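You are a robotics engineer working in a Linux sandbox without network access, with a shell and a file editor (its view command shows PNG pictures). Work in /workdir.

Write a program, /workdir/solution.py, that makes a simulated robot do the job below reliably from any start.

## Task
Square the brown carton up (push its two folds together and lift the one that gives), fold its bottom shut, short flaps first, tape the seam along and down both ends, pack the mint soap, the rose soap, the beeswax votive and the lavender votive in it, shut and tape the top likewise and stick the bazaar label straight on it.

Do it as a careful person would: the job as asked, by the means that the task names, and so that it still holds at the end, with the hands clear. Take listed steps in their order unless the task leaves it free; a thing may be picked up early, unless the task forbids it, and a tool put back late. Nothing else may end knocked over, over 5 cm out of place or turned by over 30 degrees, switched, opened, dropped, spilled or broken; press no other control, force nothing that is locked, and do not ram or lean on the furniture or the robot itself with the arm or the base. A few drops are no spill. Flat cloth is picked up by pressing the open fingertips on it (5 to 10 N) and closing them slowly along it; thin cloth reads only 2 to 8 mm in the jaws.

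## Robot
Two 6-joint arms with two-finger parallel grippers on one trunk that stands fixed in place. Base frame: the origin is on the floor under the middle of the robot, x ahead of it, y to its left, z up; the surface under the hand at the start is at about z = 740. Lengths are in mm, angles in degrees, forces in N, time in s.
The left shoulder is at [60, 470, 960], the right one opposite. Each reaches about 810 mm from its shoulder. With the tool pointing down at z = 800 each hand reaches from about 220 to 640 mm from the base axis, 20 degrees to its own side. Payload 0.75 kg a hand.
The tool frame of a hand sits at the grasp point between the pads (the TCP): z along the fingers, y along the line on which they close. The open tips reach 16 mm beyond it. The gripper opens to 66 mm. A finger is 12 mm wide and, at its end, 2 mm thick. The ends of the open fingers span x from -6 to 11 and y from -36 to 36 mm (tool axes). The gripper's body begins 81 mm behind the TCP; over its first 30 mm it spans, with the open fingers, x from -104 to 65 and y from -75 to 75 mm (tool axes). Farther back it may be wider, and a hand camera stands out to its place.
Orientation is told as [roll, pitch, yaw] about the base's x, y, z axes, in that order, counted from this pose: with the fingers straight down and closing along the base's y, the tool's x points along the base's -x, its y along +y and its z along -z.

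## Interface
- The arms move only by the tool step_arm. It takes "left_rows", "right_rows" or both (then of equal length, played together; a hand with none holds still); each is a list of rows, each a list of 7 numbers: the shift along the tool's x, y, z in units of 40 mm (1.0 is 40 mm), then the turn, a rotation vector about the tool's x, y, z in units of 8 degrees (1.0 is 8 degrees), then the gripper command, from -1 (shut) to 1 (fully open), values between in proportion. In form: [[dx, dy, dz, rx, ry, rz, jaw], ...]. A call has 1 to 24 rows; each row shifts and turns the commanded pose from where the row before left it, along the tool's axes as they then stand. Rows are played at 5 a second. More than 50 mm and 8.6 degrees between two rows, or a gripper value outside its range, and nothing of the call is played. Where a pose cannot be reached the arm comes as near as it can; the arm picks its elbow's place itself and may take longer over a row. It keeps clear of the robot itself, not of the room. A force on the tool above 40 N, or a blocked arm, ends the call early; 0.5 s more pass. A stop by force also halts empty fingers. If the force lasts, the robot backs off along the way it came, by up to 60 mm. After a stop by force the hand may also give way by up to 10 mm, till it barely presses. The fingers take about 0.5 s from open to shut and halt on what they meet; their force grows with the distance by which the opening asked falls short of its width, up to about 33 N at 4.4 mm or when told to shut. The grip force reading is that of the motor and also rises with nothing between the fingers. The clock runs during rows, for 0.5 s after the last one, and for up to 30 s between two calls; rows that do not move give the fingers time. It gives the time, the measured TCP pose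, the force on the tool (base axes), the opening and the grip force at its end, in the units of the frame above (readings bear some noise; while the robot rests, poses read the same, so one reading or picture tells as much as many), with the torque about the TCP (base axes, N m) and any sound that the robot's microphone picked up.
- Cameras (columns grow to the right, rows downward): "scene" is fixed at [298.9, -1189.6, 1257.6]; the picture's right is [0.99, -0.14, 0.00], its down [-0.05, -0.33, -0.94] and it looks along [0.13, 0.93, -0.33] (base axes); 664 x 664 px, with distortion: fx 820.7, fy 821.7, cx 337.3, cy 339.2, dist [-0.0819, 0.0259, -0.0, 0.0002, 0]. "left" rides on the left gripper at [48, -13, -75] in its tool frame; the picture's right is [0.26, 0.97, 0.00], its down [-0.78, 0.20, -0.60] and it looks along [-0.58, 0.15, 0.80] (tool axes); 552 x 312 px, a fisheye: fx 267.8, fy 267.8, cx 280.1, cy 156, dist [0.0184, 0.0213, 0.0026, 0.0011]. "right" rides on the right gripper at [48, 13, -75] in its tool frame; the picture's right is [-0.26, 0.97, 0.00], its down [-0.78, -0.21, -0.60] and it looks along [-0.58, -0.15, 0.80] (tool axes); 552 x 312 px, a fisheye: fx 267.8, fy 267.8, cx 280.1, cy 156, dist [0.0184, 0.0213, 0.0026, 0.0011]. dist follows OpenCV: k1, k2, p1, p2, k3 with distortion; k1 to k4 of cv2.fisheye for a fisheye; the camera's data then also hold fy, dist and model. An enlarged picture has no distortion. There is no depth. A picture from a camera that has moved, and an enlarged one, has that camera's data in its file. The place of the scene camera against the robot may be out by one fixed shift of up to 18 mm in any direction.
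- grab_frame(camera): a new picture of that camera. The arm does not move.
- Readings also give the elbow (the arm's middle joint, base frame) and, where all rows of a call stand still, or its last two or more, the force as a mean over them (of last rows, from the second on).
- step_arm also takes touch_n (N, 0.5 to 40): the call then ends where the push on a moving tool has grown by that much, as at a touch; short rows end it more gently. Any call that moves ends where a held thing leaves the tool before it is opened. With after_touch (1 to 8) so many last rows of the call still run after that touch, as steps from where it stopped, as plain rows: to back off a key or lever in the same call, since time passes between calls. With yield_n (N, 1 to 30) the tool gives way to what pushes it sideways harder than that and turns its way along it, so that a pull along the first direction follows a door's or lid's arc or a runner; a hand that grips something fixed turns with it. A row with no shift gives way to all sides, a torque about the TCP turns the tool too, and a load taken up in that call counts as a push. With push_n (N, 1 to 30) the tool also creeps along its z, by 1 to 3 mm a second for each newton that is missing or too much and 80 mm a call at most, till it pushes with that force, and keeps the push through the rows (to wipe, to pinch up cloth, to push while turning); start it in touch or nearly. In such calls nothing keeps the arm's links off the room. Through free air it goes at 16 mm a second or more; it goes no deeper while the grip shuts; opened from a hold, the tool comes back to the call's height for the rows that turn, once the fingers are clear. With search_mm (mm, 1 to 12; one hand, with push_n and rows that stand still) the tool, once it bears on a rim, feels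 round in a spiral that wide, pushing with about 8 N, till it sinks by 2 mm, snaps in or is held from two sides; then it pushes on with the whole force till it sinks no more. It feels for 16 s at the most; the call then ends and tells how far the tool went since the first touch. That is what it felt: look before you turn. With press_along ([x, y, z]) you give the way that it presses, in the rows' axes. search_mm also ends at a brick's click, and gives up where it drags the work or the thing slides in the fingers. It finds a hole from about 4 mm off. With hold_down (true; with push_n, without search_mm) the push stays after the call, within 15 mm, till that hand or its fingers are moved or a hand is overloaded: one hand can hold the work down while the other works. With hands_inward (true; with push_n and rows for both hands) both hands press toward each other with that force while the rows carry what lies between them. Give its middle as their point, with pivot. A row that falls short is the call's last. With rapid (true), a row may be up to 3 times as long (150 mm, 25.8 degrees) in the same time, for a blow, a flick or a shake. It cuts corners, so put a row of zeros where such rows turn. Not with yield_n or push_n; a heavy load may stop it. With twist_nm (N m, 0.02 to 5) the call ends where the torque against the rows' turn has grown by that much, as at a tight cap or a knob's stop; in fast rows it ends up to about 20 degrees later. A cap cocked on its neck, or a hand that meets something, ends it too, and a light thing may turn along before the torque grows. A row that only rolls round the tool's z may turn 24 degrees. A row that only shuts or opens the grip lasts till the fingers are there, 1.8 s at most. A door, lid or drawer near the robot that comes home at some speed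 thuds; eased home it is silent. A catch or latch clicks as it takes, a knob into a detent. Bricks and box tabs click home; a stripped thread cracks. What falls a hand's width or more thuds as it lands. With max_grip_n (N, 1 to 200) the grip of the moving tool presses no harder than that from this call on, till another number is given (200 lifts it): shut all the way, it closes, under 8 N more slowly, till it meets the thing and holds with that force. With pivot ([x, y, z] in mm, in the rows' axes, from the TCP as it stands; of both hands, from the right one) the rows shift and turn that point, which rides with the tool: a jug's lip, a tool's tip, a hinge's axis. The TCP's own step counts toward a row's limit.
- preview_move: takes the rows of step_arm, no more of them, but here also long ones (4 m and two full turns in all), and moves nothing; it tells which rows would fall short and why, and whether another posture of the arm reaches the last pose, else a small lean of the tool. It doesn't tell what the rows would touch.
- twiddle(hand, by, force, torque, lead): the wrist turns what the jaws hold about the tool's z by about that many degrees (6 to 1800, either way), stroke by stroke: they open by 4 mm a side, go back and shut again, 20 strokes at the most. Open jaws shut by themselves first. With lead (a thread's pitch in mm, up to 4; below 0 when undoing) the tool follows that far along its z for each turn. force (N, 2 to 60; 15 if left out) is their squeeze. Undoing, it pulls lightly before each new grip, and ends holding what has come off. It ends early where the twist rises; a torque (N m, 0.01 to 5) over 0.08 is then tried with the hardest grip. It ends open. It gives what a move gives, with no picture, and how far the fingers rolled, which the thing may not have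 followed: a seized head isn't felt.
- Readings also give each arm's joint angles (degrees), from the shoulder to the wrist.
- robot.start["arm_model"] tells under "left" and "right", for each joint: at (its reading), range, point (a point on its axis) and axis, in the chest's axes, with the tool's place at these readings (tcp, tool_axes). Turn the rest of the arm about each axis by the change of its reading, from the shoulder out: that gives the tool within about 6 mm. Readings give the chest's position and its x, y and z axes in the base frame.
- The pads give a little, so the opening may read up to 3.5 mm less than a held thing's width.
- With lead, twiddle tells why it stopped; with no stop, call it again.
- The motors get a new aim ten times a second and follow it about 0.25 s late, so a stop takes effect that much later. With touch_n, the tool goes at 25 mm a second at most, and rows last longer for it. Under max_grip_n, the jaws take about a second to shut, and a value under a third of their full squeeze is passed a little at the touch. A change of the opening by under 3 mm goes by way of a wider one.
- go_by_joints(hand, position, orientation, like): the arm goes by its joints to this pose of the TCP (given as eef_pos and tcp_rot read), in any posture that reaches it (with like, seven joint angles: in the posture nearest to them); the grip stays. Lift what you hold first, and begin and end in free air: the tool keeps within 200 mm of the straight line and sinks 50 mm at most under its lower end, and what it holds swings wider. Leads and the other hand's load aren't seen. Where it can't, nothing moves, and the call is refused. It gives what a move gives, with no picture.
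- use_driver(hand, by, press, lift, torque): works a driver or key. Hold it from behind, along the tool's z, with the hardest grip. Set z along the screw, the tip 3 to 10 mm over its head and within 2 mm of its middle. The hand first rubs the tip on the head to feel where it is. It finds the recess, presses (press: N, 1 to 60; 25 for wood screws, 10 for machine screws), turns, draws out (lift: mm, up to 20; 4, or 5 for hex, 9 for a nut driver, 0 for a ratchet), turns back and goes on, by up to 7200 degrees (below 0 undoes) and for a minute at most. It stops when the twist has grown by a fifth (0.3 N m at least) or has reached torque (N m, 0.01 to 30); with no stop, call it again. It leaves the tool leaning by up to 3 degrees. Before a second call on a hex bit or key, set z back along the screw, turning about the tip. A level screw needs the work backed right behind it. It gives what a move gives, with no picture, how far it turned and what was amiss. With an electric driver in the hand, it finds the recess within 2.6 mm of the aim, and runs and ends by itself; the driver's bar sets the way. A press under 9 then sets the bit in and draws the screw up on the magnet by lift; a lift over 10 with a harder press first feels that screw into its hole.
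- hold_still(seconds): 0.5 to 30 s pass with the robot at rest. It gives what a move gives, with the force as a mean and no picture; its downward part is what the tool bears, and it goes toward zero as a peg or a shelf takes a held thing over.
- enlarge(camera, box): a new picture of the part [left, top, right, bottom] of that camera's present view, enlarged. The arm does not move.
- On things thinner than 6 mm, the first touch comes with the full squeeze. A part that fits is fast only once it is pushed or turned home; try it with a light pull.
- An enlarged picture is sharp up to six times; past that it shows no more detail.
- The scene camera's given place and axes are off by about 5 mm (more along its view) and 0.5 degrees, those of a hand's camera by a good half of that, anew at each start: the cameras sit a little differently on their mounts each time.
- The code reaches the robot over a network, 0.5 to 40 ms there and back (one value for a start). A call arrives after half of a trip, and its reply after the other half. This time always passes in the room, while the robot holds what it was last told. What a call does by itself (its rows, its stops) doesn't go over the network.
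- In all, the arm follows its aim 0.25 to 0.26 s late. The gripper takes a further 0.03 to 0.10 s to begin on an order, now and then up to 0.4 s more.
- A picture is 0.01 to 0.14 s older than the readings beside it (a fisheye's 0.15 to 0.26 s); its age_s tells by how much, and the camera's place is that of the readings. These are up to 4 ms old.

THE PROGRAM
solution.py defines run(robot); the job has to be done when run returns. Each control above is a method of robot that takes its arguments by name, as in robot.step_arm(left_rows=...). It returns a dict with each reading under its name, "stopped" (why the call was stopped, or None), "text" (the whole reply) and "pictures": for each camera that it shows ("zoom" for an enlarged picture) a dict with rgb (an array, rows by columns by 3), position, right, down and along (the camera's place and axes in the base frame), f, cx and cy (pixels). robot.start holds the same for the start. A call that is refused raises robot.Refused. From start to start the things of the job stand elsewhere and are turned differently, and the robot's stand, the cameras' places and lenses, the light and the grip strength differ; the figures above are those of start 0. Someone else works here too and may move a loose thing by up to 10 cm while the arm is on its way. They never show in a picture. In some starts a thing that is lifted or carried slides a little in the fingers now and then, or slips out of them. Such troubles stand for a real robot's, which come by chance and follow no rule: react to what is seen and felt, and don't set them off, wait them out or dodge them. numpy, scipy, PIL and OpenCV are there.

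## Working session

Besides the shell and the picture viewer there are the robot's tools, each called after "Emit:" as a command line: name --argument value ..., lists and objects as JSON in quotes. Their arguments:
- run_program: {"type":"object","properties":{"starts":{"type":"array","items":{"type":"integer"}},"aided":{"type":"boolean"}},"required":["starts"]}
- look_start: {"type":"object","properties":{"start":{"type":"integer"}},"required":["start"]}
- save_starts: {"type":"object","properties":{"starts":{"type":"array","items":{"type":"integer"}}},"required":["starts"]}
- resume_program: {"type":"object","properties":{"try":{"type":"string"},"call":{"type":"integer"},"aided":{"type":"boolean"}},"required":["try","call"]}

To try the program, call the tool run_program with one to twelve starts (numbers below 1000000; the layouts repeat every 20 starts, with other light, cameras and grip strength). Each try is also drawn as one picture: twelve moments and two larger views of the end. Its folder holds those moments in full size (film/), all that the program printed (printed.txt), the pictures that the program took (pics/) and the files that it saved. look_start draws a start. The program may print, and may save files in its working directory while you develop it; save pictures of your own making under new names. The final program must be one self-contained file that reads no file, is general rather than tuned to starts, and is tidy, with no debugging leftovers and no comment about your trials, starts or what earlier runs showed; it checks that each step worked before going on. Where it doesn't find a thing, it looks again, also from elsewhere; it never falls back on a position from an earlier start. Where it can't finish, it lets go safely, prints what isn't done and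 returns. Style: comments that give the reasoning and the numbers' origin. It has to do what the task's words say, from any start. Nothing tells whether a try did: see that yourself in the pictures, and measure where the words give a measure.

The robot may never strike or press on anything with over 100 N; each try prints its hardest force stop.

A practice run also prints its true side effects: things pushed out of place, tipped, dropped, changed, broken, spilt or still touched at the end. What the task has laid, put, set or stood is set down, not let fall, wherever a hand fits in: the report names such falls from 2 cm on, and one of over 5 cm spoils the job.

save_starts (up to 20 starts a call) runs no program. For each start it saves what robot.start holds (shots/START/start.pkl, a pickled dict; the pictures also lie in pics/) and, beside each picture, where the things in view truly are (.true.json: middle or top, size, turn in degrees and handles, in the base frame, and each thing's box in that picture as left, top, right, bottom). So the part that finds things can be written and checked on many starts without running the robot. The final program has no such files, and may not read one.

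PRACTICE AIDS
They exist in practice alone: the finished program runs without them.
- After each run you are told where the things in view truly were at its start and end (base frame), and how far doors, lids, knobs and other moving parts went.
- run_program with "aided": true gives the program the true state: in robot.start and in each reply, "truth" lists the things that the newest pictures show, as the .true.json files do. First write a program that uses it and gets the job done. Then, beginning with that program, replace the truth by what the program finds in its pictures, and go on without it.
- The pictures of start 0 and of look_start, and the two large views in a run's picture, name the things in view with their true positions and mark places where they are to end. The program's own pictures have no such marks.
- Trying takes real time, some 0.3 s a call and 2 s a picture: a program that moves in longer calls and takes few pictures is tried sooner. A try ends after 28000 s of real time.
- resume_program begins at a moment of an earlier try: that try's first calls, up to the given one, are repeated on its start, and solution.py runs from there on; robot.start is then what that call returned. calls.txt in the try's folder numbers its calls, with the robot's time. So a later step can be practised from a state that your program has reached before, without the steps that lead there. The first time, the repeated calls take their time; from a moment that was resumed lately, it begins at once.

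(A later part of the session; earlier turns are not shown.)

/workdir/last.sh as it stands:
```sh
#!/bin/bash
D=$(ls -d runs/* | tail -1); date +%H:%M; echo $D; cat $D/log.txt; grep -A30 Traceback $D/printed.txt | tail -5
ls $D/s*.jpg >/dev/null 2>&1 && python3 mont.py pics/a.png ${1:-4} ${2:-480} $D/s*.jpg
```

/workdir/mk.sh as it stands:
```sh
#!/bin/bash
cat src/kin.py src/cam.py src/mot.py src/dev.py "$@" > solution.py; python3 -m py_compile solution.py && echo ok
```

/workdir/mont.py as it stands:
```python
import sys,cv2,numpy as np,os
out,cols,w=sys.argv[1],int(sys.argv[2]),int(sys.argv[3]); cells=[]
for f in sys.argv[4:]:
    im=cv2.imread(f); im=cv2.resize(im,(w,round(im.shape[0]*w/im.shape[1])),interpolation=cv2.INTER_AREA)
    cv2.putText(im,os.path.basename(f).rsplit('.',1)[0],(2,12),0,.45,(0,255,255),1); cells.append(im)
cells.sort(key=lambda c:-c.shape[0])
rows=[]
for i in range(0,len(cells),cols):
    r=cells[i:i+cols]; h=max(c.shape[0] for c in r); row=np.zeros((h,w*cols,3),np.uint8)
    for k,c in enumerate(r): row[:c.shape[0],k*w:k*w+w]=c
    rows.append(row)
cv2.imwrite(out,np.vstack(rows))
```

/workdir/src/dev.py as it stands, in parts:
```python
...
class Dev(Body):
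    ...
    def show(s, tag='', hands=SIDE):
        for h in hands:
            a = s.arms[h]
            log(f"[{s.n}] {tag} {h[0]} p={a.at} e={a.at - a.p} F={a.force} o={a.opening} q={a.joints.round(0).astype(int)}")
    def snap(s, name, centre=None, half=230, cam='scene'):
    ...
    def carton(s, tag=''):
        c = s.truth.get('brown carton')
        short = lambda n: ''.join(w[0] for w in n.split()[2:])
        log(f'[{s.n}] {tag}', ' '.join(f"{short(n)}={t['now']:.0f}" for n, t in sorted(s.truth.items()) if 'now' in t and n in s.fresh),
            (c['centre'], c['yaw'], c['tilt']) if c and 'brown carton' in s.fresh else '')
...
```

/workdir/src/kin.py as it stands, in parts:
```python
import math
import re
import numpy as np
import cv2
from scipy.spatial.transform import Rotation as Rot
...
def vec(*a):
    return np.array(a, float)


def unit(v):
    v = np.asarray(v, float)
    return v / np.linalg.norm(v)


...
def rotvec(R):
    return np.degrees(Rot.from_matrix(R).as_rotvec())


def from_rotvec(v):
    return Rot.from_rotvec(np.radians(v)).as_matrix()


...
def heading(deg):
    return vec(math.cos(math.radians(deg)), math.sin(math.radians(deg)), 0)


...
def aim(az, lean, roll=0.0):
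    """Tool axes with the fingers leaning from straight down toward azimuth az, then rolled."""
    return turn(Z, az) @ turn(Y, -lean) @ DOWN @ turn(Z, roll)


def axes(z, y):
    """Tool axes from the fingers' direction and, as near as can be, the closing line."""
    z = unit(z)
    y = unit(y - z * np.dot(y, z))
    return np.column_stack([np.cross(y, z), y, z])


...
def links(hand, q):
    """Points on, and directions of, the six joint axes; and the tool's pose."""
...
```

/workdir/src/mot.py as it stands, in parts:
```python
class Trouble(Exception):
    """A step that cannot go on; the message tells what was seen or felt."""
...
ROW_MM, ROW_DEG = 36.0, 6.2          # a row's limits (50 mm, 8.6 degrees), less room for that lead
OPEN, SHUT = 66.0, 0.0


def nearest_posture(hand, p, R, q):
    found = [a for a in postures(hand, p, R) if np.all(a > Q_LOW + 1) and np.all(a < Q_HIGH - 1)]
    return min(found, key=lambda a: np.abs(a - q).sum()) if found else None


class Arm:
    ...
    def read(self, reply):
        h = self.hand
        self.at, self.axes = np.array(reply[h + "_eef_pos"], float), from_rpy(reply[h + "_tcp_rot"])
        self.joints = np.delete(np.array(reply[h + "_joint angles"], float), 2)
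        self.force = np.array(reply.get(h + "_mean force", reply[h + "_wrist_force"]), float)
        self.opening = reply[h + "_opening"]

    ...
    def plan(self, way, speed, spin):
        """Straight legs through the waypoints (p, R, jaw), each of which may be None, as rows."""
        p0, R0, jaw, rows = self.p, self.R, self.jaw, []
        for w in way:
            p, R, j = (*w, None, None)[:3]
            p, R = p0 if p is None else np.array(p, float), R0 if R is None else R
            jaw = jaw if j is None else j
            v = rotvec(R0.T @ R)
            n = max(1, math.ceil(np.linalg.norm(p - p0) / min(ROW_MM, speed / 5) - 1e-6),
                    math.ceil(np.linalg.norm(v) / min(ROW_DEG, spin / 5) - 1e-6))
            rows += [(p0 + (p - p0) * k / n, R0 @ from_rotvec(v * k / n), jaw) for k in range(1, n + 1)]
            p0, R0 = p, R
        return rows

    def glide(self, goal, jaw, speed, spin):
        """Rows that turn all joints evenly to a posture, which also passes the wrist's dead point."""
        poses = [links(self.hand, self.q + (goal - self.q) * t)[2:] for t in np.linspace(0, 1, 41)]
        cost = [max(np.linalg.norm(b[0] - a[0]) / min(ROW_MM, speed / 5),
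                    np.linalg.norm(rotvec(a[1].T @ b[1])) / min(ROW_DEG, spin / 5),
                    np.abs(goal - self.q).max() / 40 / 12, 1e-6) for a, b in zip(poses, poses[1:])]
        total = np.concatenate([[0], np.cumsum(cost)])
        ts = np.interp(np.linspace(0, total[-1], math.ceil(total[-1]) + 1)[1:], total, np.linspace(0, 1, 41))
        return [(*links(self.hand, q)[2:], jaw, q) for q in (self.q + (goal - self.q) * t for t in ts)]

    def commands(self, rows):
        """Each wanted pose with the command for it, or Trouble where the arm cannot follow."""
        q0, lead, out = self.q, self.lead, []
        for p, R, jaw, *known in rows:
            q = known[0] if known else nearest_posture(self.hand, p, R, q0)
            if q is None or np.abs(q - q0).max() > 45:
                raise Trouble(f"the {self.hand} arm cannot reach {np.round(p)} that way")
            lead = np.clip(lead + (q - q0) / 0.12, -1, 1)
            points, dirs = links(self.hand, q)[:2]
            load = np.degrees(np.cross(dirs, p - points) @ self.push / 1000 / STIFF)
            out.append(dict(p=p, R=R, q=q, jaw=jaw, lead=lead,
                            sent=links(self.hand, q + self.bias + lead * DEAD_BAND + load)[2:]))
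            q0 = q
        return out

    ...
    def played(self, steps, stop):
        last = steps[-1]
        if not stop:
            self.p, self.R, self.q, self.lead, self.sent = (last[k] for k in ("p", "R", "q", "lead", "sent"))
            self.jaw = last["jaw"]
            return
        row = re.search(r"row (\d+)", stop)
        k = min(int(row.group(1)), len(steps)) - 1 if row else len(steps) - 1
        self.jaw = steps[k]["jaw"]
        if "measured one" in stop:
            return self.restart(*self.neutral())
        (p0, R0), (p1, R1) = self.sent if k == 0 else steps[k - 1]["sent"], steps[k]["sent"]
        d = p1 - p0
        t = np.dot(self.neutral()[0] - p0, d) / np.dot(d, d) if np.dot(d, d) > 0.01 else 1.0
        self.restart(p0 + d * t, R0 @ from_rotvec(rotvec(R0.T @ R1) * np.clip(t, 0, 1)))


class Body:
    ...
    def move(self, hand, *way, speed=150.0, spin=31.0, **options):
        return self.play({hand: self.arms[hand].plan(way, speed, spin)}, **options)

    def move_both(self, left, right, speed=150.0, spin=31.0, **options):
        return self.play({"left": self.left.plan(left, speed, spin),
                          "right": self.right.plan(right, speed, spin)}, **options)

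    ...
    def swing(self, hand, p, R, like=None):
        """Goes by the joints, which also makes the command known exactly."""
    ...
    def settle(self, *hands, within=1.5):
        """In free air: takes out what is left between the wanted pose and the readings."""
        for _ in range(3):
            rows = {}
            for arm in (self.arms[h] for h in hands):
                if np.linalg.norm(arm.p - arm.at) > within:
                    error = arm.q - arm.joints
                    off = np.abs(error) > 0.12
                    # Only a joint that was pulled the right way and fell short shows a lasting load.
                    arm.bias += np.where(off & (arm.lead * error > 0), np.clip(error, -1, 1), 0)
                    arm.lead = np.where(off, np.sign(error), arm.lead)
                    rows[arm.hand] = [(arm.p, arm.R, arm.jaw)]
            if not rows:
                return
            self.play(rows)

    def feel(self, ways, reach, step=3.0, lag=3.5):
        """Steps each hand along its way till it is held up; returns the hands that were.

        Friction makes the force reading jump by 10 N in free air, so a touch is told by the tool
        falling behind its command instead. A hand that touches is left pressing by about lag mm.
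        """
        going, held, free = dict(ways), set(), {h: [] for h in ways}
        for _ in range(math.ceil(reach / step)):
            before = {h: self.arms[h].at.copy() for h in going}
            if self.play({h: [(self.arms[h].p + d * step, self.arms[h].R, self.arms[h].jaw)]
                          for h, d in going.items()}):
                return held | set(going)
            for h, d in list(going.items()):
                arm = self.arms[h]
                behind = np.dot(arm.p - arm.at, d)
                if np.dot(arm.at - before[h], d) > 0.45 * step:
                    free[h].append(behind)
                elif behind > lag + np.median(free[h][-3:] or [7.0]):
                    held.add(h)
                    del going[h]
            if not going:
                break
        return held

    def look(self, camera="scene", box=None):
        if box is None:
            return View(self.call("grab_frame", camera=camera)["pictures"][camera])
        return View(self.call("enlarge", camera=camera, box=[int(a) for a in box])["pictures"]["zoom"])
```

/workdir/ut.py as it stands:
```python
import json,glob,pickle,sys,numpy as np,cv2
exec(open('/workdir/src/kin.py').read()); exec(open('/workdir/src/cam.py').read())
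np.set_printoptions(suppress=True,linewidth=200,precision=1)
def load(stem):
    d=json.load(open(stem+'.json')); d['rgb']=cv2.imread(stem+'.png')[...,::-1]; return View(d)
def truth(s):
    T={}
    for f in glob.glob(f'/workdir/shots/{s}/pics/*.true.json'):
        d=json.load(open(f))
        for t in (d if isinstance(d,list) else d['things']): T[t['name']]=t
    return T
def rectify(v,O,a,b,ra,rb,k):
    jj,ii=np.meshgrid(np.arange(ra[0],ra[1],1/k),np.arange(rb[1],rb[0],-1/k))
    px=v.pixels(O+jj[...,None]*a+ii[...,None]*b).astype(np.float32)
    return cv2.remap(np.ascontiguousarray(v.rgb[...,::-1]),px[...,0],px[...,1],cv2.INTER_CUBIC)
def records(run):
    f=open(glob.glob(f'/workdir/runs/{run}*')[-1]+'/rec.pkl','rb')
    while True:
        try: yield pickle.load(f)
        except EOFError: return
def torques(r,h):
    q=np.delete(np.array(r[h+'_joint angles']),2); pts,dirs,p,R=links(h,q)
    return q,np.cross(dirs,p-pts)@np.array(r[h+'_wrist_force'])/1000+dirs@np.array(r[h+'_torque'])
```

View /workdir/runs/017_start13/film.png

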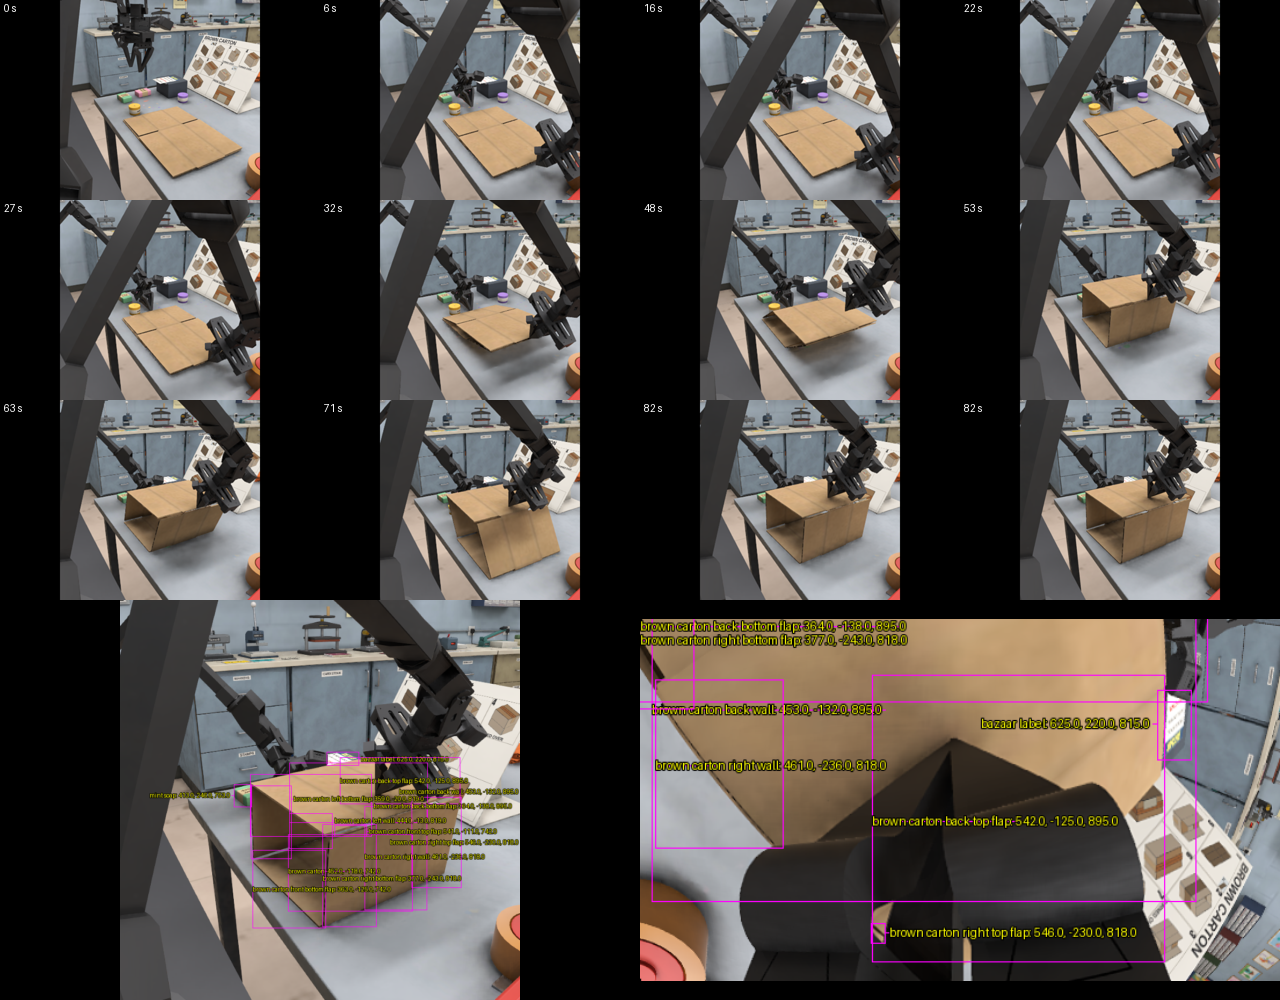

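View /workdir/pics/a.png

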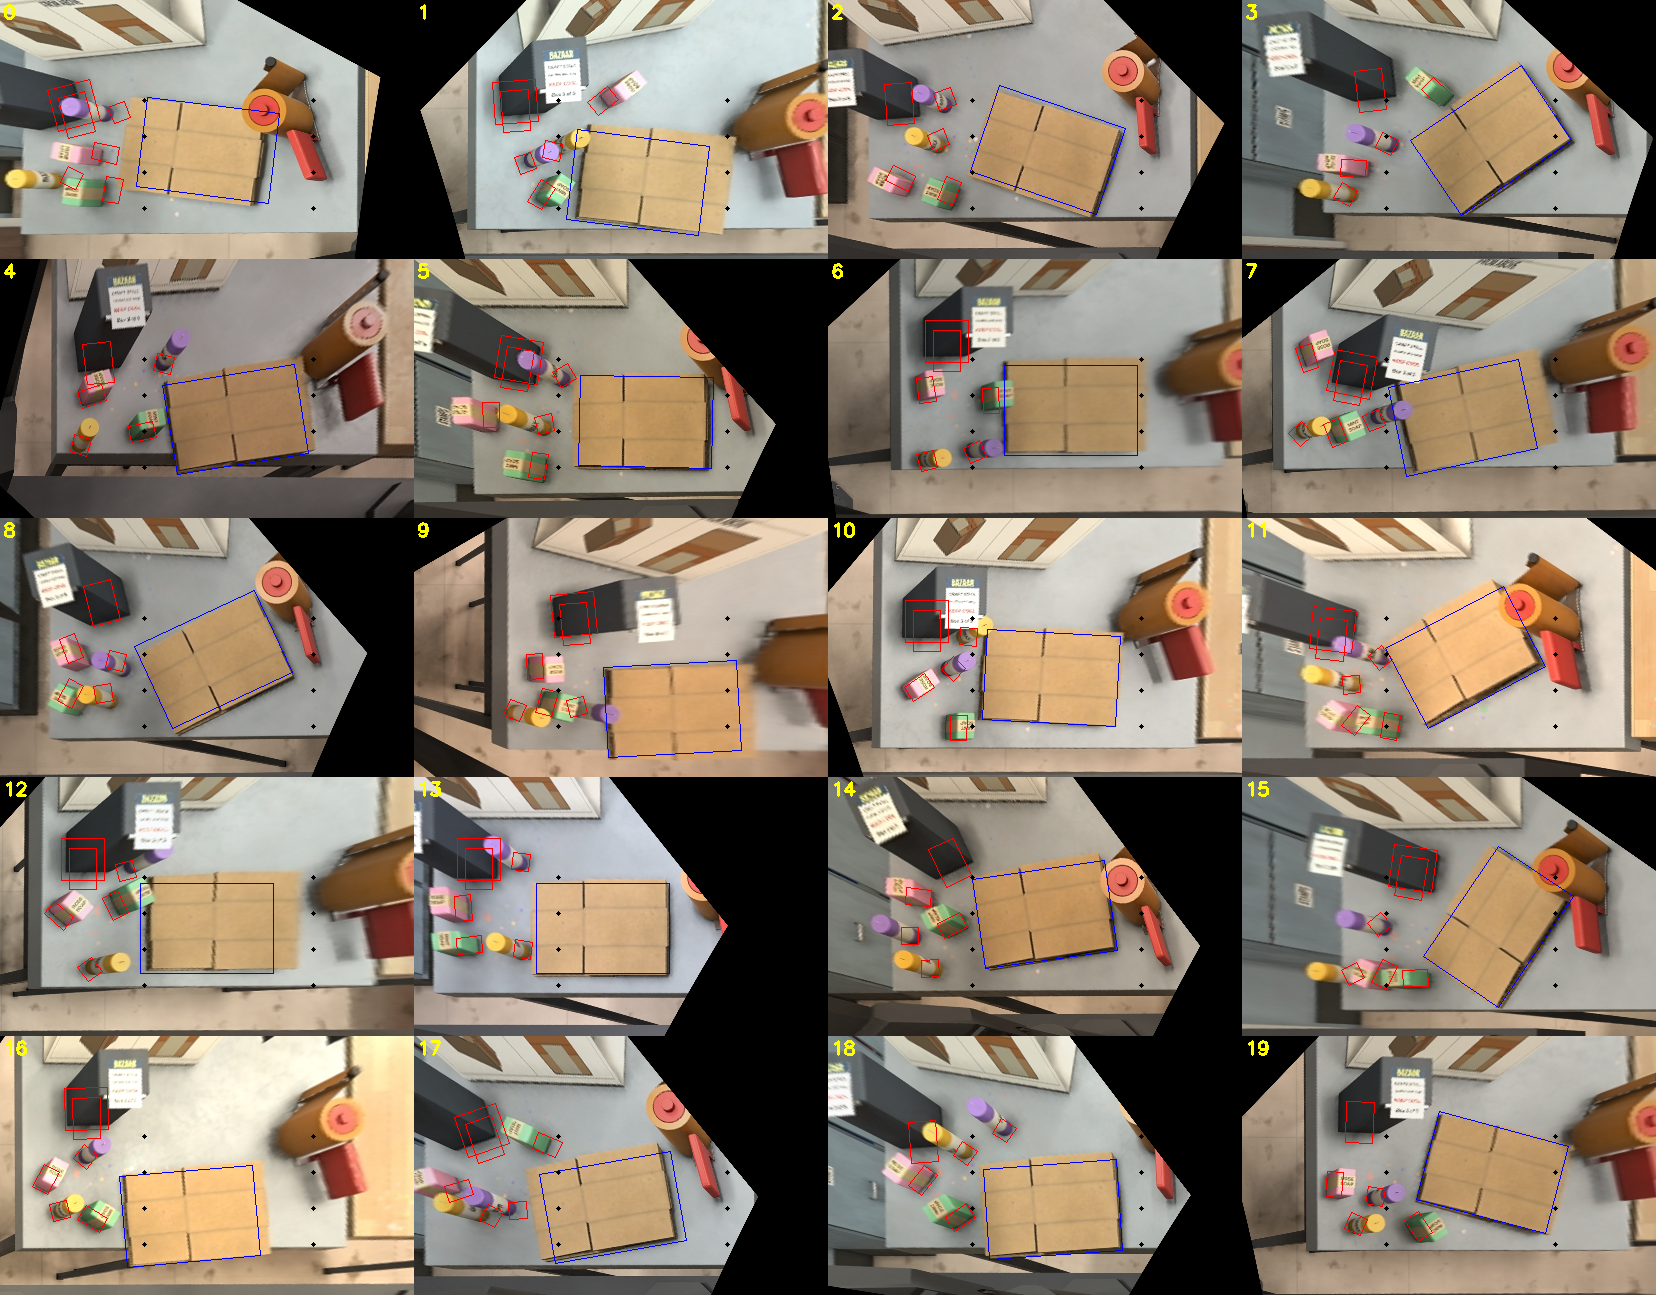

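```bash
cd /workdir
python3 - <<'E'
import re
s=open('src/mot.py').read()
s=s.replace('''            rows += [(p0 + (p - p0) * k / n, R0 @ from_rotvec(v * k / n), jaw) for k in range(1, n + 1)]''','''            rows += [Row(p0 + (p - p0) * k / n, R0 @ from_rotvec(v * k / n), jaw) for k in range(1, n + 1)]''')
s=s.replace('''        return [(*links(self.hand, q)[2:], jaw, q) for q in''','''        return [Row(*links(self.hand, q)[2:], jaw, q=q) for q in''')
s=s.replace('''        for p, R, jaw, *known in rows:
            q = known[0] if known else nearest_posture(self.hand, p, R, q0)''','''        for p, R, jaw, push, q in rows:
            push = self.push if push is None else push
            q = nearest_posture(self.hand, p, R, q0) if q is None else q''')
s=s.replace("@ self.push / 1000","@ push / 1000").replace("jaw=jaw, lead=lead,","jaw=jaw, lead=lead, push=push,")
s=s.replace('''            self.jaw = last["jaw"]
''','''            self.jaw, self.push = last["jaw"], last["push"]
''')
s=s.replace("rows[arm.hand] = [(arm.p, arm.R, arm.jaw)]","rows[arm.hand] = [Row(arm.p, arm.R, arm.jaw)]")
s=s.replace("{h: [(self.arms[h].p + d * step","{h: [Row(self.arms[h].p + d * step")
s=s.replace("OPEN, SHUT = 66.0, 0.0","OPEN, SHUT = 66.0, 0.0\nRow = namedtuple(\"Row\", \"p R jaw push q\", defaults=(None, None))")
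open('src/mot.py','w').write(s)
s=open('src/kin.py').read()
s=s.replace("import re\n","import re\nfrom collections import namedtuple\n")
s=s.replace('''def axes(z, y):''','''def blend(R0, R1, t):
    return R0 @ from_rotvec(rotvec(R0.T @ R1) * t)


def axes(z, y):''')
open('src/kin.py','w').write(s)
E
cat > sq.py <<'E'
def tcp(tip,R): return tip-R[:,2]*16
def sind(a): return math.sin(math.radians(a))
def cosd(a): return math.cos(math.radians(a))
def square(b,top=125):
    L,Rr=b.left,b.right
    az=b.truth['brown carton inside']['yaw']; u=heading(az); w=vec(-u[1],u[0],0)
    F=np.array(b.truth['brown carton back wall']['centre'])-u*260; F[2]=740
    C=lambda a,bb,z: F+u*a+w*bb+Z*z
    RL=aim(az,45,-90); RR=aim(az+180,32,90)
    b.move_both([(None,None,0)],[(None,None,0)])
    b.swing('left',tcp(C(0,15,70),RL),RL); b.swing('right',tcp(C(392,15,70),RR),RR)
    b.move_both([(tcp(C(0,15,24),RL),)],[(tcp(C(392,15,14),RR),)])
    b.feel({'right':-Z},30,step=2,lag=2)
    zr=Rr.at[2]
    at=lambda p,z: vec(p[0],p[1],z)
    b.move('right',(at(Rr.p,zr+12),),(at(Rr.p,zr+7),),speed=40)
    b.move('left',(tcp(C(-8,15,14),RL),))
    b.feel({'left':-Z},30,step=2,lag=2)
    if not b.feel({'right':-u},60,step=4,lag=3): raise Trouble('no fold')
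    Rr.p=at(Rr.at,Rr.p[2]); P0=Rr.p.copy(); L0=L.at+L.R[:,2]*16
    arc=lambda t: P0+u*150*(cosd(t)-1)+Z*150*(sind(t)-.035)
    def push(f,*ts):
        d=unit(arc(ts[-1])-L.p); L.push=d*f*.7; Rr.push=-d*f
        b.move_both([(L.p,),(L.p,)],[(arc(t),) for t in ts]+[(arc(ts[-1]),)],speed=60); b.show((f,ts[-1])); b.look('right'); b.carton()
    push(5,2); push(5,12); push(13,12); push(7,16,20); push(4,30,40);  push(1,50,60); push(0,70,80)
    RL2=aim(az,65,0); h=30
    b.move('left',(tcp(L0+Z*15,RL),),(tcp(L0+Z*h+u*3,RL2),),speed=60); b.snap('l',C(110,0,70),220); b.carton()
    arc2=lambda t: P0+u*(135*cosd(t)-150-h*cosd(t)/sind(t))+Z*(135*sind(t)-5)
    b.move('right',*[(arc2(t),) for t in np.linspace(90,top,6)],speed=50); b.snap('over',C(110,0,70),220); b.carton(); b.show()
    b.move('right',*[(arc2(t),) for t in np.linspace(top,80,6)],(arc2(80)+u*40,),speed=50); b.snap('rel',C(110,0,70),220); b.carton()
E
cat > exp.py <<'E'
def run(robot):
    b=Dev(robot); square(b)
E
./mk.sh sq.py exp.py; python3 dry.py 13
```

```text
ok
dry ok 29 calls 29 s
```

Emit:
run_program --starts '[13]' --aided true

```text
start 13: the program crashed; ended at 30 s after 36 calls; force stops 0; side effects: bazaar label is still touched; picture: runs/026_start13/film.png
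truly, at the start (base frame, mm): brown carton middle [460.0, -50.0, 742.0], turned -90.0 degrees; mint soap middle [413.0, 246.0, 753.0], turned -174.0 degrees; brown carton inside top [415.0, -50.0, 818.0], turned -90.0 degrees; rose soap middle [516.0, 263.0, 753.0], turned -86.0 degrees; beeswax votive middle [401.0, 97.0, 758.0], turned 82.0 degrees; lavender votive middle [643.0, 102.0, 758.0], turned 173.0 degrees; bazaar label middle [625.0, 220.0, 815.0], turned -90.0 degrees; brown carton front bottom flap middle [371.0, -50.0, 742.0], turned to 0.0 degrees (shut 90.0, open 0.0); brown carton left bottom flap middle [375.0, -15.0, 748.0], turned to 0.0 degrees (shut 90.0, open 0.0); brown carton back bottom flap middle [371.0, -200.0, 751.0], turned to 0.0 degrees (shut 90.0, open 0.0); brown carton left wall middle [460.0, -15.0, 748.0], turned to 2.0 degrees (shut 90.0, open 0.0); brown carton back wall middle [460.0, -200.0, 751.0], turned to 178.0 degrees (shut 90.0, open 0.0); brown carton right bottom flap middle [375.0, -235.0, 744.0], turned to -0.0 degrees (shut 90.0, open 0.0); label feeder middle [651.0, 220.0, 777.0], turned -90.0 degrees; brown carton right wall middle [460.0, -235.0, 744.0], turned to 2.0 degrees (shut 90.0, open 0.0); brown carton left top flap middle [545.0, -15.0, 748.0], turned to 0.0 degrees (shut 90.0, open 0.0)
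truly, at the end (base frame, mm): brown carton middle [460.0, -50.0, 742.0], turned -90.0 degrees; mint soap middle [413.0, 246.0, 753.0], turned -174.0 degrees; brown carton inside top [415.0, -50.0, 818.0], turned -90.0 degrees; rose soap middle [516.0, 263.0, 753.0], turned -86.0 degrees; beeswax votive middle [401.0, 97.0, 758.0], turned 82.0 degrees; lavender votive middle [643.0, 102.0, 758.0], turned 173.0 degrees; bazaar label middle [625.0, 220.0, 816.0], turned -90.0 degrees; brown carton right wall middle [460.0, -235.0, 744.0], turned to 2.0 degrees (shut 90.0, open 0.0); brown carton right top flap middle [545.0, -235.0, 744.0], turned to -0.0 degrees (shut 90.0, open 0.0); brown carton back wall middle [460.0, -200.0, 751.0], turned to 178.0 degrees (shut 90.0, open 0.0); brown carton left wall middle [460.0, -15.0, 748.0], turned to 2.0 degrees (shut 90.0, open 0.0); brown carton back top flap middle [549.0, -200.0, 751.0], turned to 0.0 degrees (shut 90.0, open 0.0); brown carton left top flap middle [545.0, -15.0, 748.0], turned to 0.0 degrees (shut 90.0, open 0.0); brown carton right bottom flap middle [375.0, -235.0, 744.0], turned to -0.0 degrees (shut 90.0, open 0.0); brown carton back bottom flap middle [371.0, -200.0, 751.0], turned to 0.0 degrees (shut 90.0, open 0.0); brown carton left bottom flap middle [375.0, -15.0, 748.0], turned to 0.0 degrees (shut 90.0, open 0.0)
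truly, parts that move: brown carton front bottom flap turns from 90 (shut) to 0 (open) degrees: 0 at the start, 0 to 0 on the way, 0 at the end; brown carton left bottom flap turns from 90 (shut) to 0 (open) degrees: 0 at the start, 0 to 0 on the way, 0 at the end; brown carton back bottom flap turns from 90 (shut) to 0 (open) degrees: 0 at the start, 0 to 0 on the way, 0 at the end; brown carton left wall turns from 90 (shut) to 0 (open) degrees: 2 at the start, 2 to 2 on the way, 2 at the end; brown carton back wall turns from 90 (shut) to 0 (open) degrees: 178 at the start, 178 to 178 on the way, 178 at the end; brown carton right bottom flap turns from 90 (shut) to 0 (open) degrees: -0 at the start, -0 to -0 on the way, -0 at the end; brown carton right wall turns from 90 (shut) to 0 (open) degrees: 2 at the start, 2 to 2 on the way, 2 at the end; brown carton left top flap turns from 90 (shut) to 0 (open) degrees: 0 at the start, 0 to 0 on the way, 0 at the end
Traceback (most recent call last):
  File "solution.py", line 469, in run
    b=Dev(robot); square(b)
                  ~~~~~~^^^
  File "solution.py", line 456, in square
    if not b.feel({'right':-u},60,step=4,lag=3): raise Trouble('no fold')
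                                                 ^^^^^^^^^^^^^^^^^^^^^^^^
<run_path>.Trouble: no fold
```

```bash
cd /workdir; ./last.sh 3 480 | cut -c1-150 | grep -v ') l p'
```

```text
18:44
runs/026_start13
[7] feel right True [ 480.8 -340.4  770.7] lag [5.5 7.3 9.1] F [-11.4   0.1  20.5]
[21] feel left True [476.6  75.4 748.5] lag [-1.4 -1.9 -0.4  0.2  0.7  1.9  2.4  3.3  3.4  5.   5.3  7.2] F [-8.8  5.5 12.4]
[36] feel right False [ 475.7 -280.8  777.9] lag [ 1.1  0.4  0.4  1.   0.2  1.1  0.5  0.3  1.3  0.4  1.1  0.8 -0.1  0.4  0.3] F [-5.8 -2.   3.3]
                  ~~~~~~^^^
  File "solution.py", line 456, in square
    if not b.feel({'right':-u},60,step=4,lag=3): raise Trouble('no fold')
                                                 ^^^^^^^^^^^^^^^^^^^^^^^^
<run_path>.Trouble: no fold
```

View /workdir/pics/a.png

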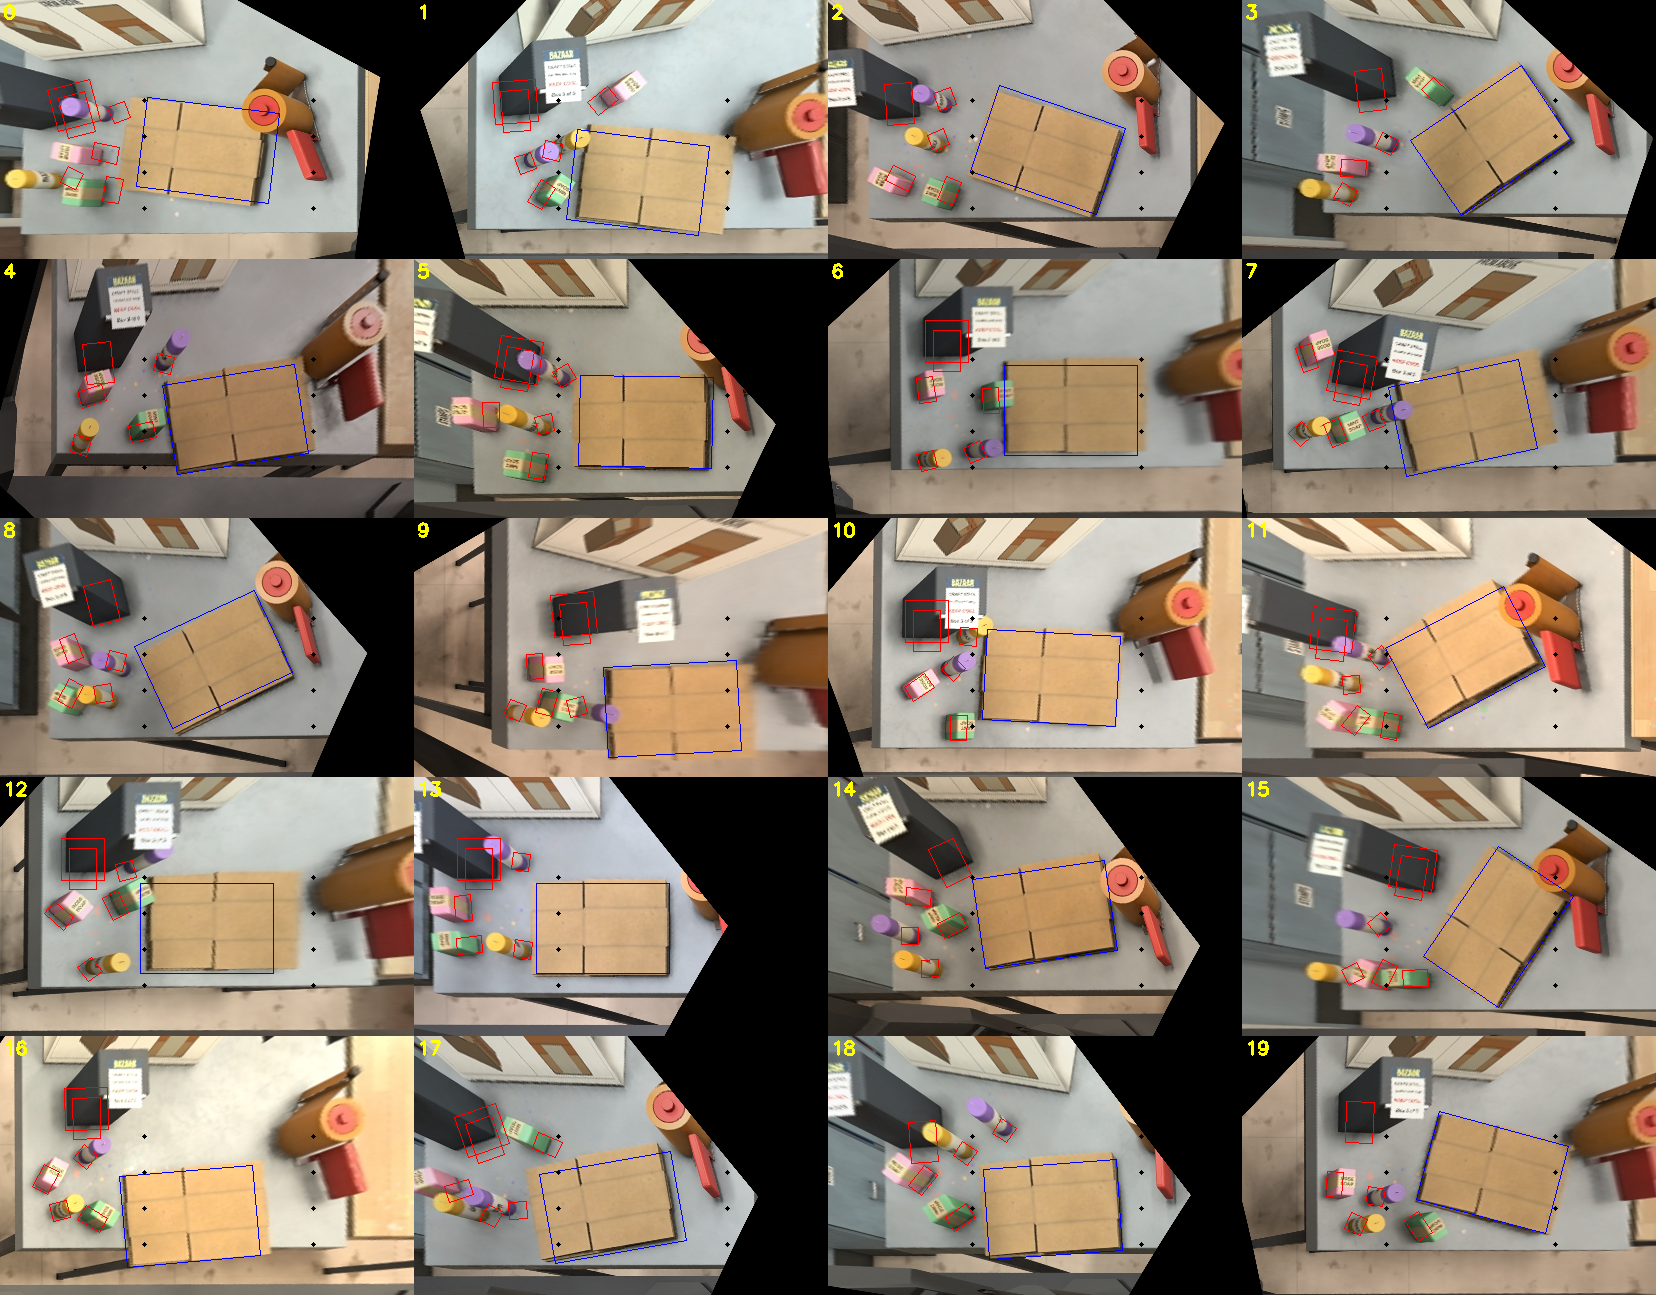

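```bash
cd /workdir; sed -i 's/^D=/rm -f pics\/a.png; D=/' last.sh; sed -i 's/,15,70)/,-5,70)/g; s/,15,24)/,-5,24)/g; s/,15,14)/,-5,14)/g' sq.py; ./mk.sh sq.py exp.py
```

```text
ok
```

Emit:
run_program --starts '[13]' --aided true

```text
start 13: the program ran to its end; ended at 48 s after 55 calls; force stops 0; side effects: bazaar carton right is still touched; bazaar carton back is still touched; picture: runs/027_start13/film.png
truly, at the start (base frame, mm): brown carton middle [460.0, -50.0, 742.0], turned -90.0 degrees; mint soap middle [413.0, 246.0, 753.0], turned -174.0 degrees; brown carton inside top [415.0, -50.0, 818.0], turned -90.0 degrees; rose soap middle [516.0, 263.0, 753.0], turned -86.0 degrees; beeswax votive middle [401.0, 97.0, 758.0], turned 82.0 degrees; lavender votive middle [643.0, 102.0, 758.0], turned 173.0 degrees; bazaar label middle [625.0, 220.0, 815.0], turned -90.0 degrees; brown carton front bottom flap middle [371.0, -50.0, 742.0], turned to 0.0 degrees (shut 90.0, open 0.0); brown carton left bottom flap middle [375.0, -15.0, 748.0], turned to 0.0 degrees (shut 90.0, open 0.0); brown carton back bottom flap middle [371.0, -200.0, 751.0], turned to 0.0 degrees (shut 90.0, open 0.0); brown carton left wall middle [460.0, -15.0, 748.0], turned to 2.0 degrees (shut 90.0, open 0.0); brown carton back wall middle [460.0, -200.0, 751.0], turned to 178.0 degrees (shut 90.0, open 0.0); brown carton right bottom flap middle [375.0, -235.0, 744.0], turned to -0.0 degrees (shut 90.0, open 0.0); label feeder middle [651.0, 220.0, 777.0], turned -90.0 degrees; brown carton right wall middle [460.0, -235.0, 744.0], turned to 2.0 degrees (shut 90.0, open 0.0); brown carton left top flap middle [545.0, -15.0, 748.0], turned to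 0.0 degrees (shut 90.0, open 0.0)
truly, at the end (base frame, mm): brown carton middle [461.0, -83.0, 742.0], turned -90.0 degrees; mint soap middle [413.0, 246.0, 753.0], turned -174.0 degrees; rose soap middle [516.0, 263.0, 753.0], turned -86.0 degrees; beeswax votive middle [403.0, 111.0, 758.0], turned 84.0 degrees; bazaar label middle [625.0, 220.0, 815.0], turned -90.0 degrees; brown carton left wall middle [461.0, 28.0, 819.0], turned to 89.2 degrees (shut 90.0, open 0.0); brown carton right wall middle [461.0, -196.0, 819.0], turned to 89.2 degrees (shut 90.0, open 0.0); brown carton left top flap middle [545.0, 28.0, 819.0], turned to 0.0 degrees (shut 90.0, open 0.0); brown carton left bottom flap middle [376.0, 28.0, 819.0], turned to 0.0 degrees (shut 90.0, open 0.0); brown carton back wall middle [461.0, -85.0, 895.0], turned to 90.8 degrees (shut 90.0, open 0.0); brown carton right bottom flap middle [376.0, -196.0, 818.0], turned to -0.0 degrees (shut 90.0, open 0.0); brown carton right top flap middle [546.0, -195.0, 818.0], turned to -0.0 degrees (shut 90.0, open 0.0); brown carton back bottom flap middle [372.0, -85.0, 895.0], turned to 0.0 degrees (shut 90.0, open 0.0); brown carton back top flap middle [550.0, -84.0, 895.0], turned to 0.0 degrees (shut 90.0, open 0.0); brown carton front top flap middle [550.0, -83.0, 742.0], turned to 0.1 degrees (shut 90.0, open 0.0); brown carton front bottom flap middle [372.0, -83.0, 742.0], turned to 0.0 degrees (shut 90.0, open 0.0)
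truly, parts that move: brown carton front bottom flap turns from 90 (shut) to 0 (open) degrees: 0 at the start, 0 to 0 on the way, 0 at the end; brown carton left bottom flap turns from 90 (shut) to 0 (open) degrees: 0 at the start, 0 to 0 on the way, 0 at the end; brown carton back bottom flap turns from 90 (shut) to 0 (open) degrees: 0 at the start, 0 to 0 on the way, 0 at the end; brown carton left wall turns from 90 (shut) to 0 (open) degrees: 2 at the start, 2 to 135 on the way, 89.2 at the end; brown carton back wall turns from 90 (shut) to 0 (open) degrees: 178 at the start, 45 to 178 on the way, 90.8 at the end; brown carton right bottom flap turns from 90 (shut) to 0 (open) degrees: -0 at the start, -0 to -0 on the way, -0 at the end; brown carton right wall turns from 90 (shut) to 0 (open) degrees: 2 at the start, 2 to 135 on the way, 89.2 at the end; brown carton left top flap turns from 90 (shut) to 0 (open) degrees: 0 at the start, 0 to 0 on the way, 0 at the end
```

```bash
cd /workdir; ./last.sh 3 480 | cut -c1-150 | grep -v ') l p'
```

```text
18:47
runs/027_start13
[13] feel right True [ 456.7 -340.7  751.5] lag [-0.9 -0.5  0.3  0.1  0.1 -0.5 -0.8  0.3  1.9] F [-9.8 -3.7 11.1]
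[24] feel left True [456.6  80.6 749. ] lag [-2.3 -2.6 -2.4 -2.3 -1.9 -1.4 -1.1 -0.3  1.7] F [-10.8   8.1   9. ]
[35] feel right True [ 458.6 -304.7  758.8] lag [ 0.8 -0.3  0.2  1.   0.7  2.2  1.9  1.8  1.5  4.6  8.2] F [-6.7 -4.8  5.8]
[36] (5, 2) r p=[ 459.7 -305.3  758.5] e=[ 1.1 -0.7  0. ] F=[-8.5 -6.3  4.4] o=0.4 q=[  8  36 107  50  43 -31]
[37]  btf=0 bw=178 ftf=0 lbf=0 ltf=0 lw=2 rbf=-0 rtf=-0 rw=2 ([463.0, -37.0, 742.0], -90.0, 0)
[38] (5, 12) r p=[ 459.6 -304.2  782.4] e=[ 1.  -2.8 -2. ] F=[ 6.4 -4.7 -6.7] o=0.4 q=[  9  32 107  47  46 -26]
[39]  btf=0 bw=178 ftf=0 lbf=0 ltf=0 lw=2 rbf=-0 rtf=-0 rw=2 ([463.0, -37.0, 749.0], -90.0, 4)
[40] (13, 12) r p=[ 458.7 -302.1  782.9] e=[ 0.1 -0.7 -1.5] F=[  6.2 -12.2  -0.4] o=0.4 q=[  9  32 107  47  46 -26]
[41]  btf=0 bw=169 ftf=0 lbf=0 ltf=0 lw=11 rbf=-0 rtf=-0 rw=11 ([462.0, -37.0, 742.0], -91.0, 0)
[42] (7, 20) r p=[ 460.4 -300.   802.8] e=[ 1.8 -4.3 -1.8] F=[ 0.3 -7.7 -5.9] o=0.4 q=[  9  30 107  46  48 -23]
[43]  btf=0 bw=168 ftf=0 lbf=0 ltf=0 lw=12 rbf=-0 rtf=-0 rw=12 ([463.0, -37.0, 747.0], -90.0, 3)
[44] (4, 40) r p=[ 460.2 -274.1  848.3] e=[ 1.6 -4.5 -1.4] F=[-0.3 -5.1 -4.2] o=0.4 q=[ 13  24 105  41  51 -14]
[45]  btf=0 bw=143 ftf=0 lbf=0 ltf=0 lw=37 rbf=-0 rtf=-0 rw=37 ([462.0, -37.0, 743.0], -90.0, 1)
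[46] (1, 60) r p=[ 461.8 -235.5  880.7] e=[ 3.2 -5.8 -2.5] F=[ 0.9 -2.  -4.9] o=0.4 q=[ 18  23 100  39  53  -4]
[47]  bbf=0 btf=0 bw=122 lbf=0 ltf=0 lw=58 rbf=-0 rtf=-0 rw=58 ([463.0, -37.0, 742.0], -90.0, 0)
[48] (0, 80) r p=[ 463.1 -188.2  900.7] e=[ 4.5 -7.5 -0.3] F=[-8.3 -5.5  2.2] o=0.4 q=[24 24 94 36 54  4]
[49]  bbf=0 btf=0 bw=102 lbf=0 ltf=0 lw=78 rbf=-0 rtf=-0 rw=78 ([463.0, -37.0, 742.0], -90.0, 0)
[51]  bbf=0 btf=0 bw=100 lbf=0 ltf=0 lw=80 rbf=-0 rtf=-0 rw=80 ([463.0, -30.0, 750.0], -90.0, 4)
[53]  btf=0 bw=45 ftf=0 lbf=0 ltf=0 lw=135 rbf=-0 rtf=-0 rw=135 ([467.0, -71.0, 761.0], -92.0, 10)
[53]  l p=[466.8  98.5 764. ] e=[  9.4  18.4 -10.1] F=[ 7.1  1.3 -9.6] o=0.1 q=[ 30  46  90  68  40 -21]
[53]  r p=[ 471.2 -102.3  878.8] e=[12.6 -4.  14.7] F=[-4.5 -8.6 14.5] o=0.4 q=[33 33 84 36 48 13]
[55]  bbf=0 btf=0 bw=91 lbf=0 ltf=0 lw=89 rbf=-0 rtf=-0 rw=89 ([461.0, -83.0, 742.0], -90.0, 0)
```

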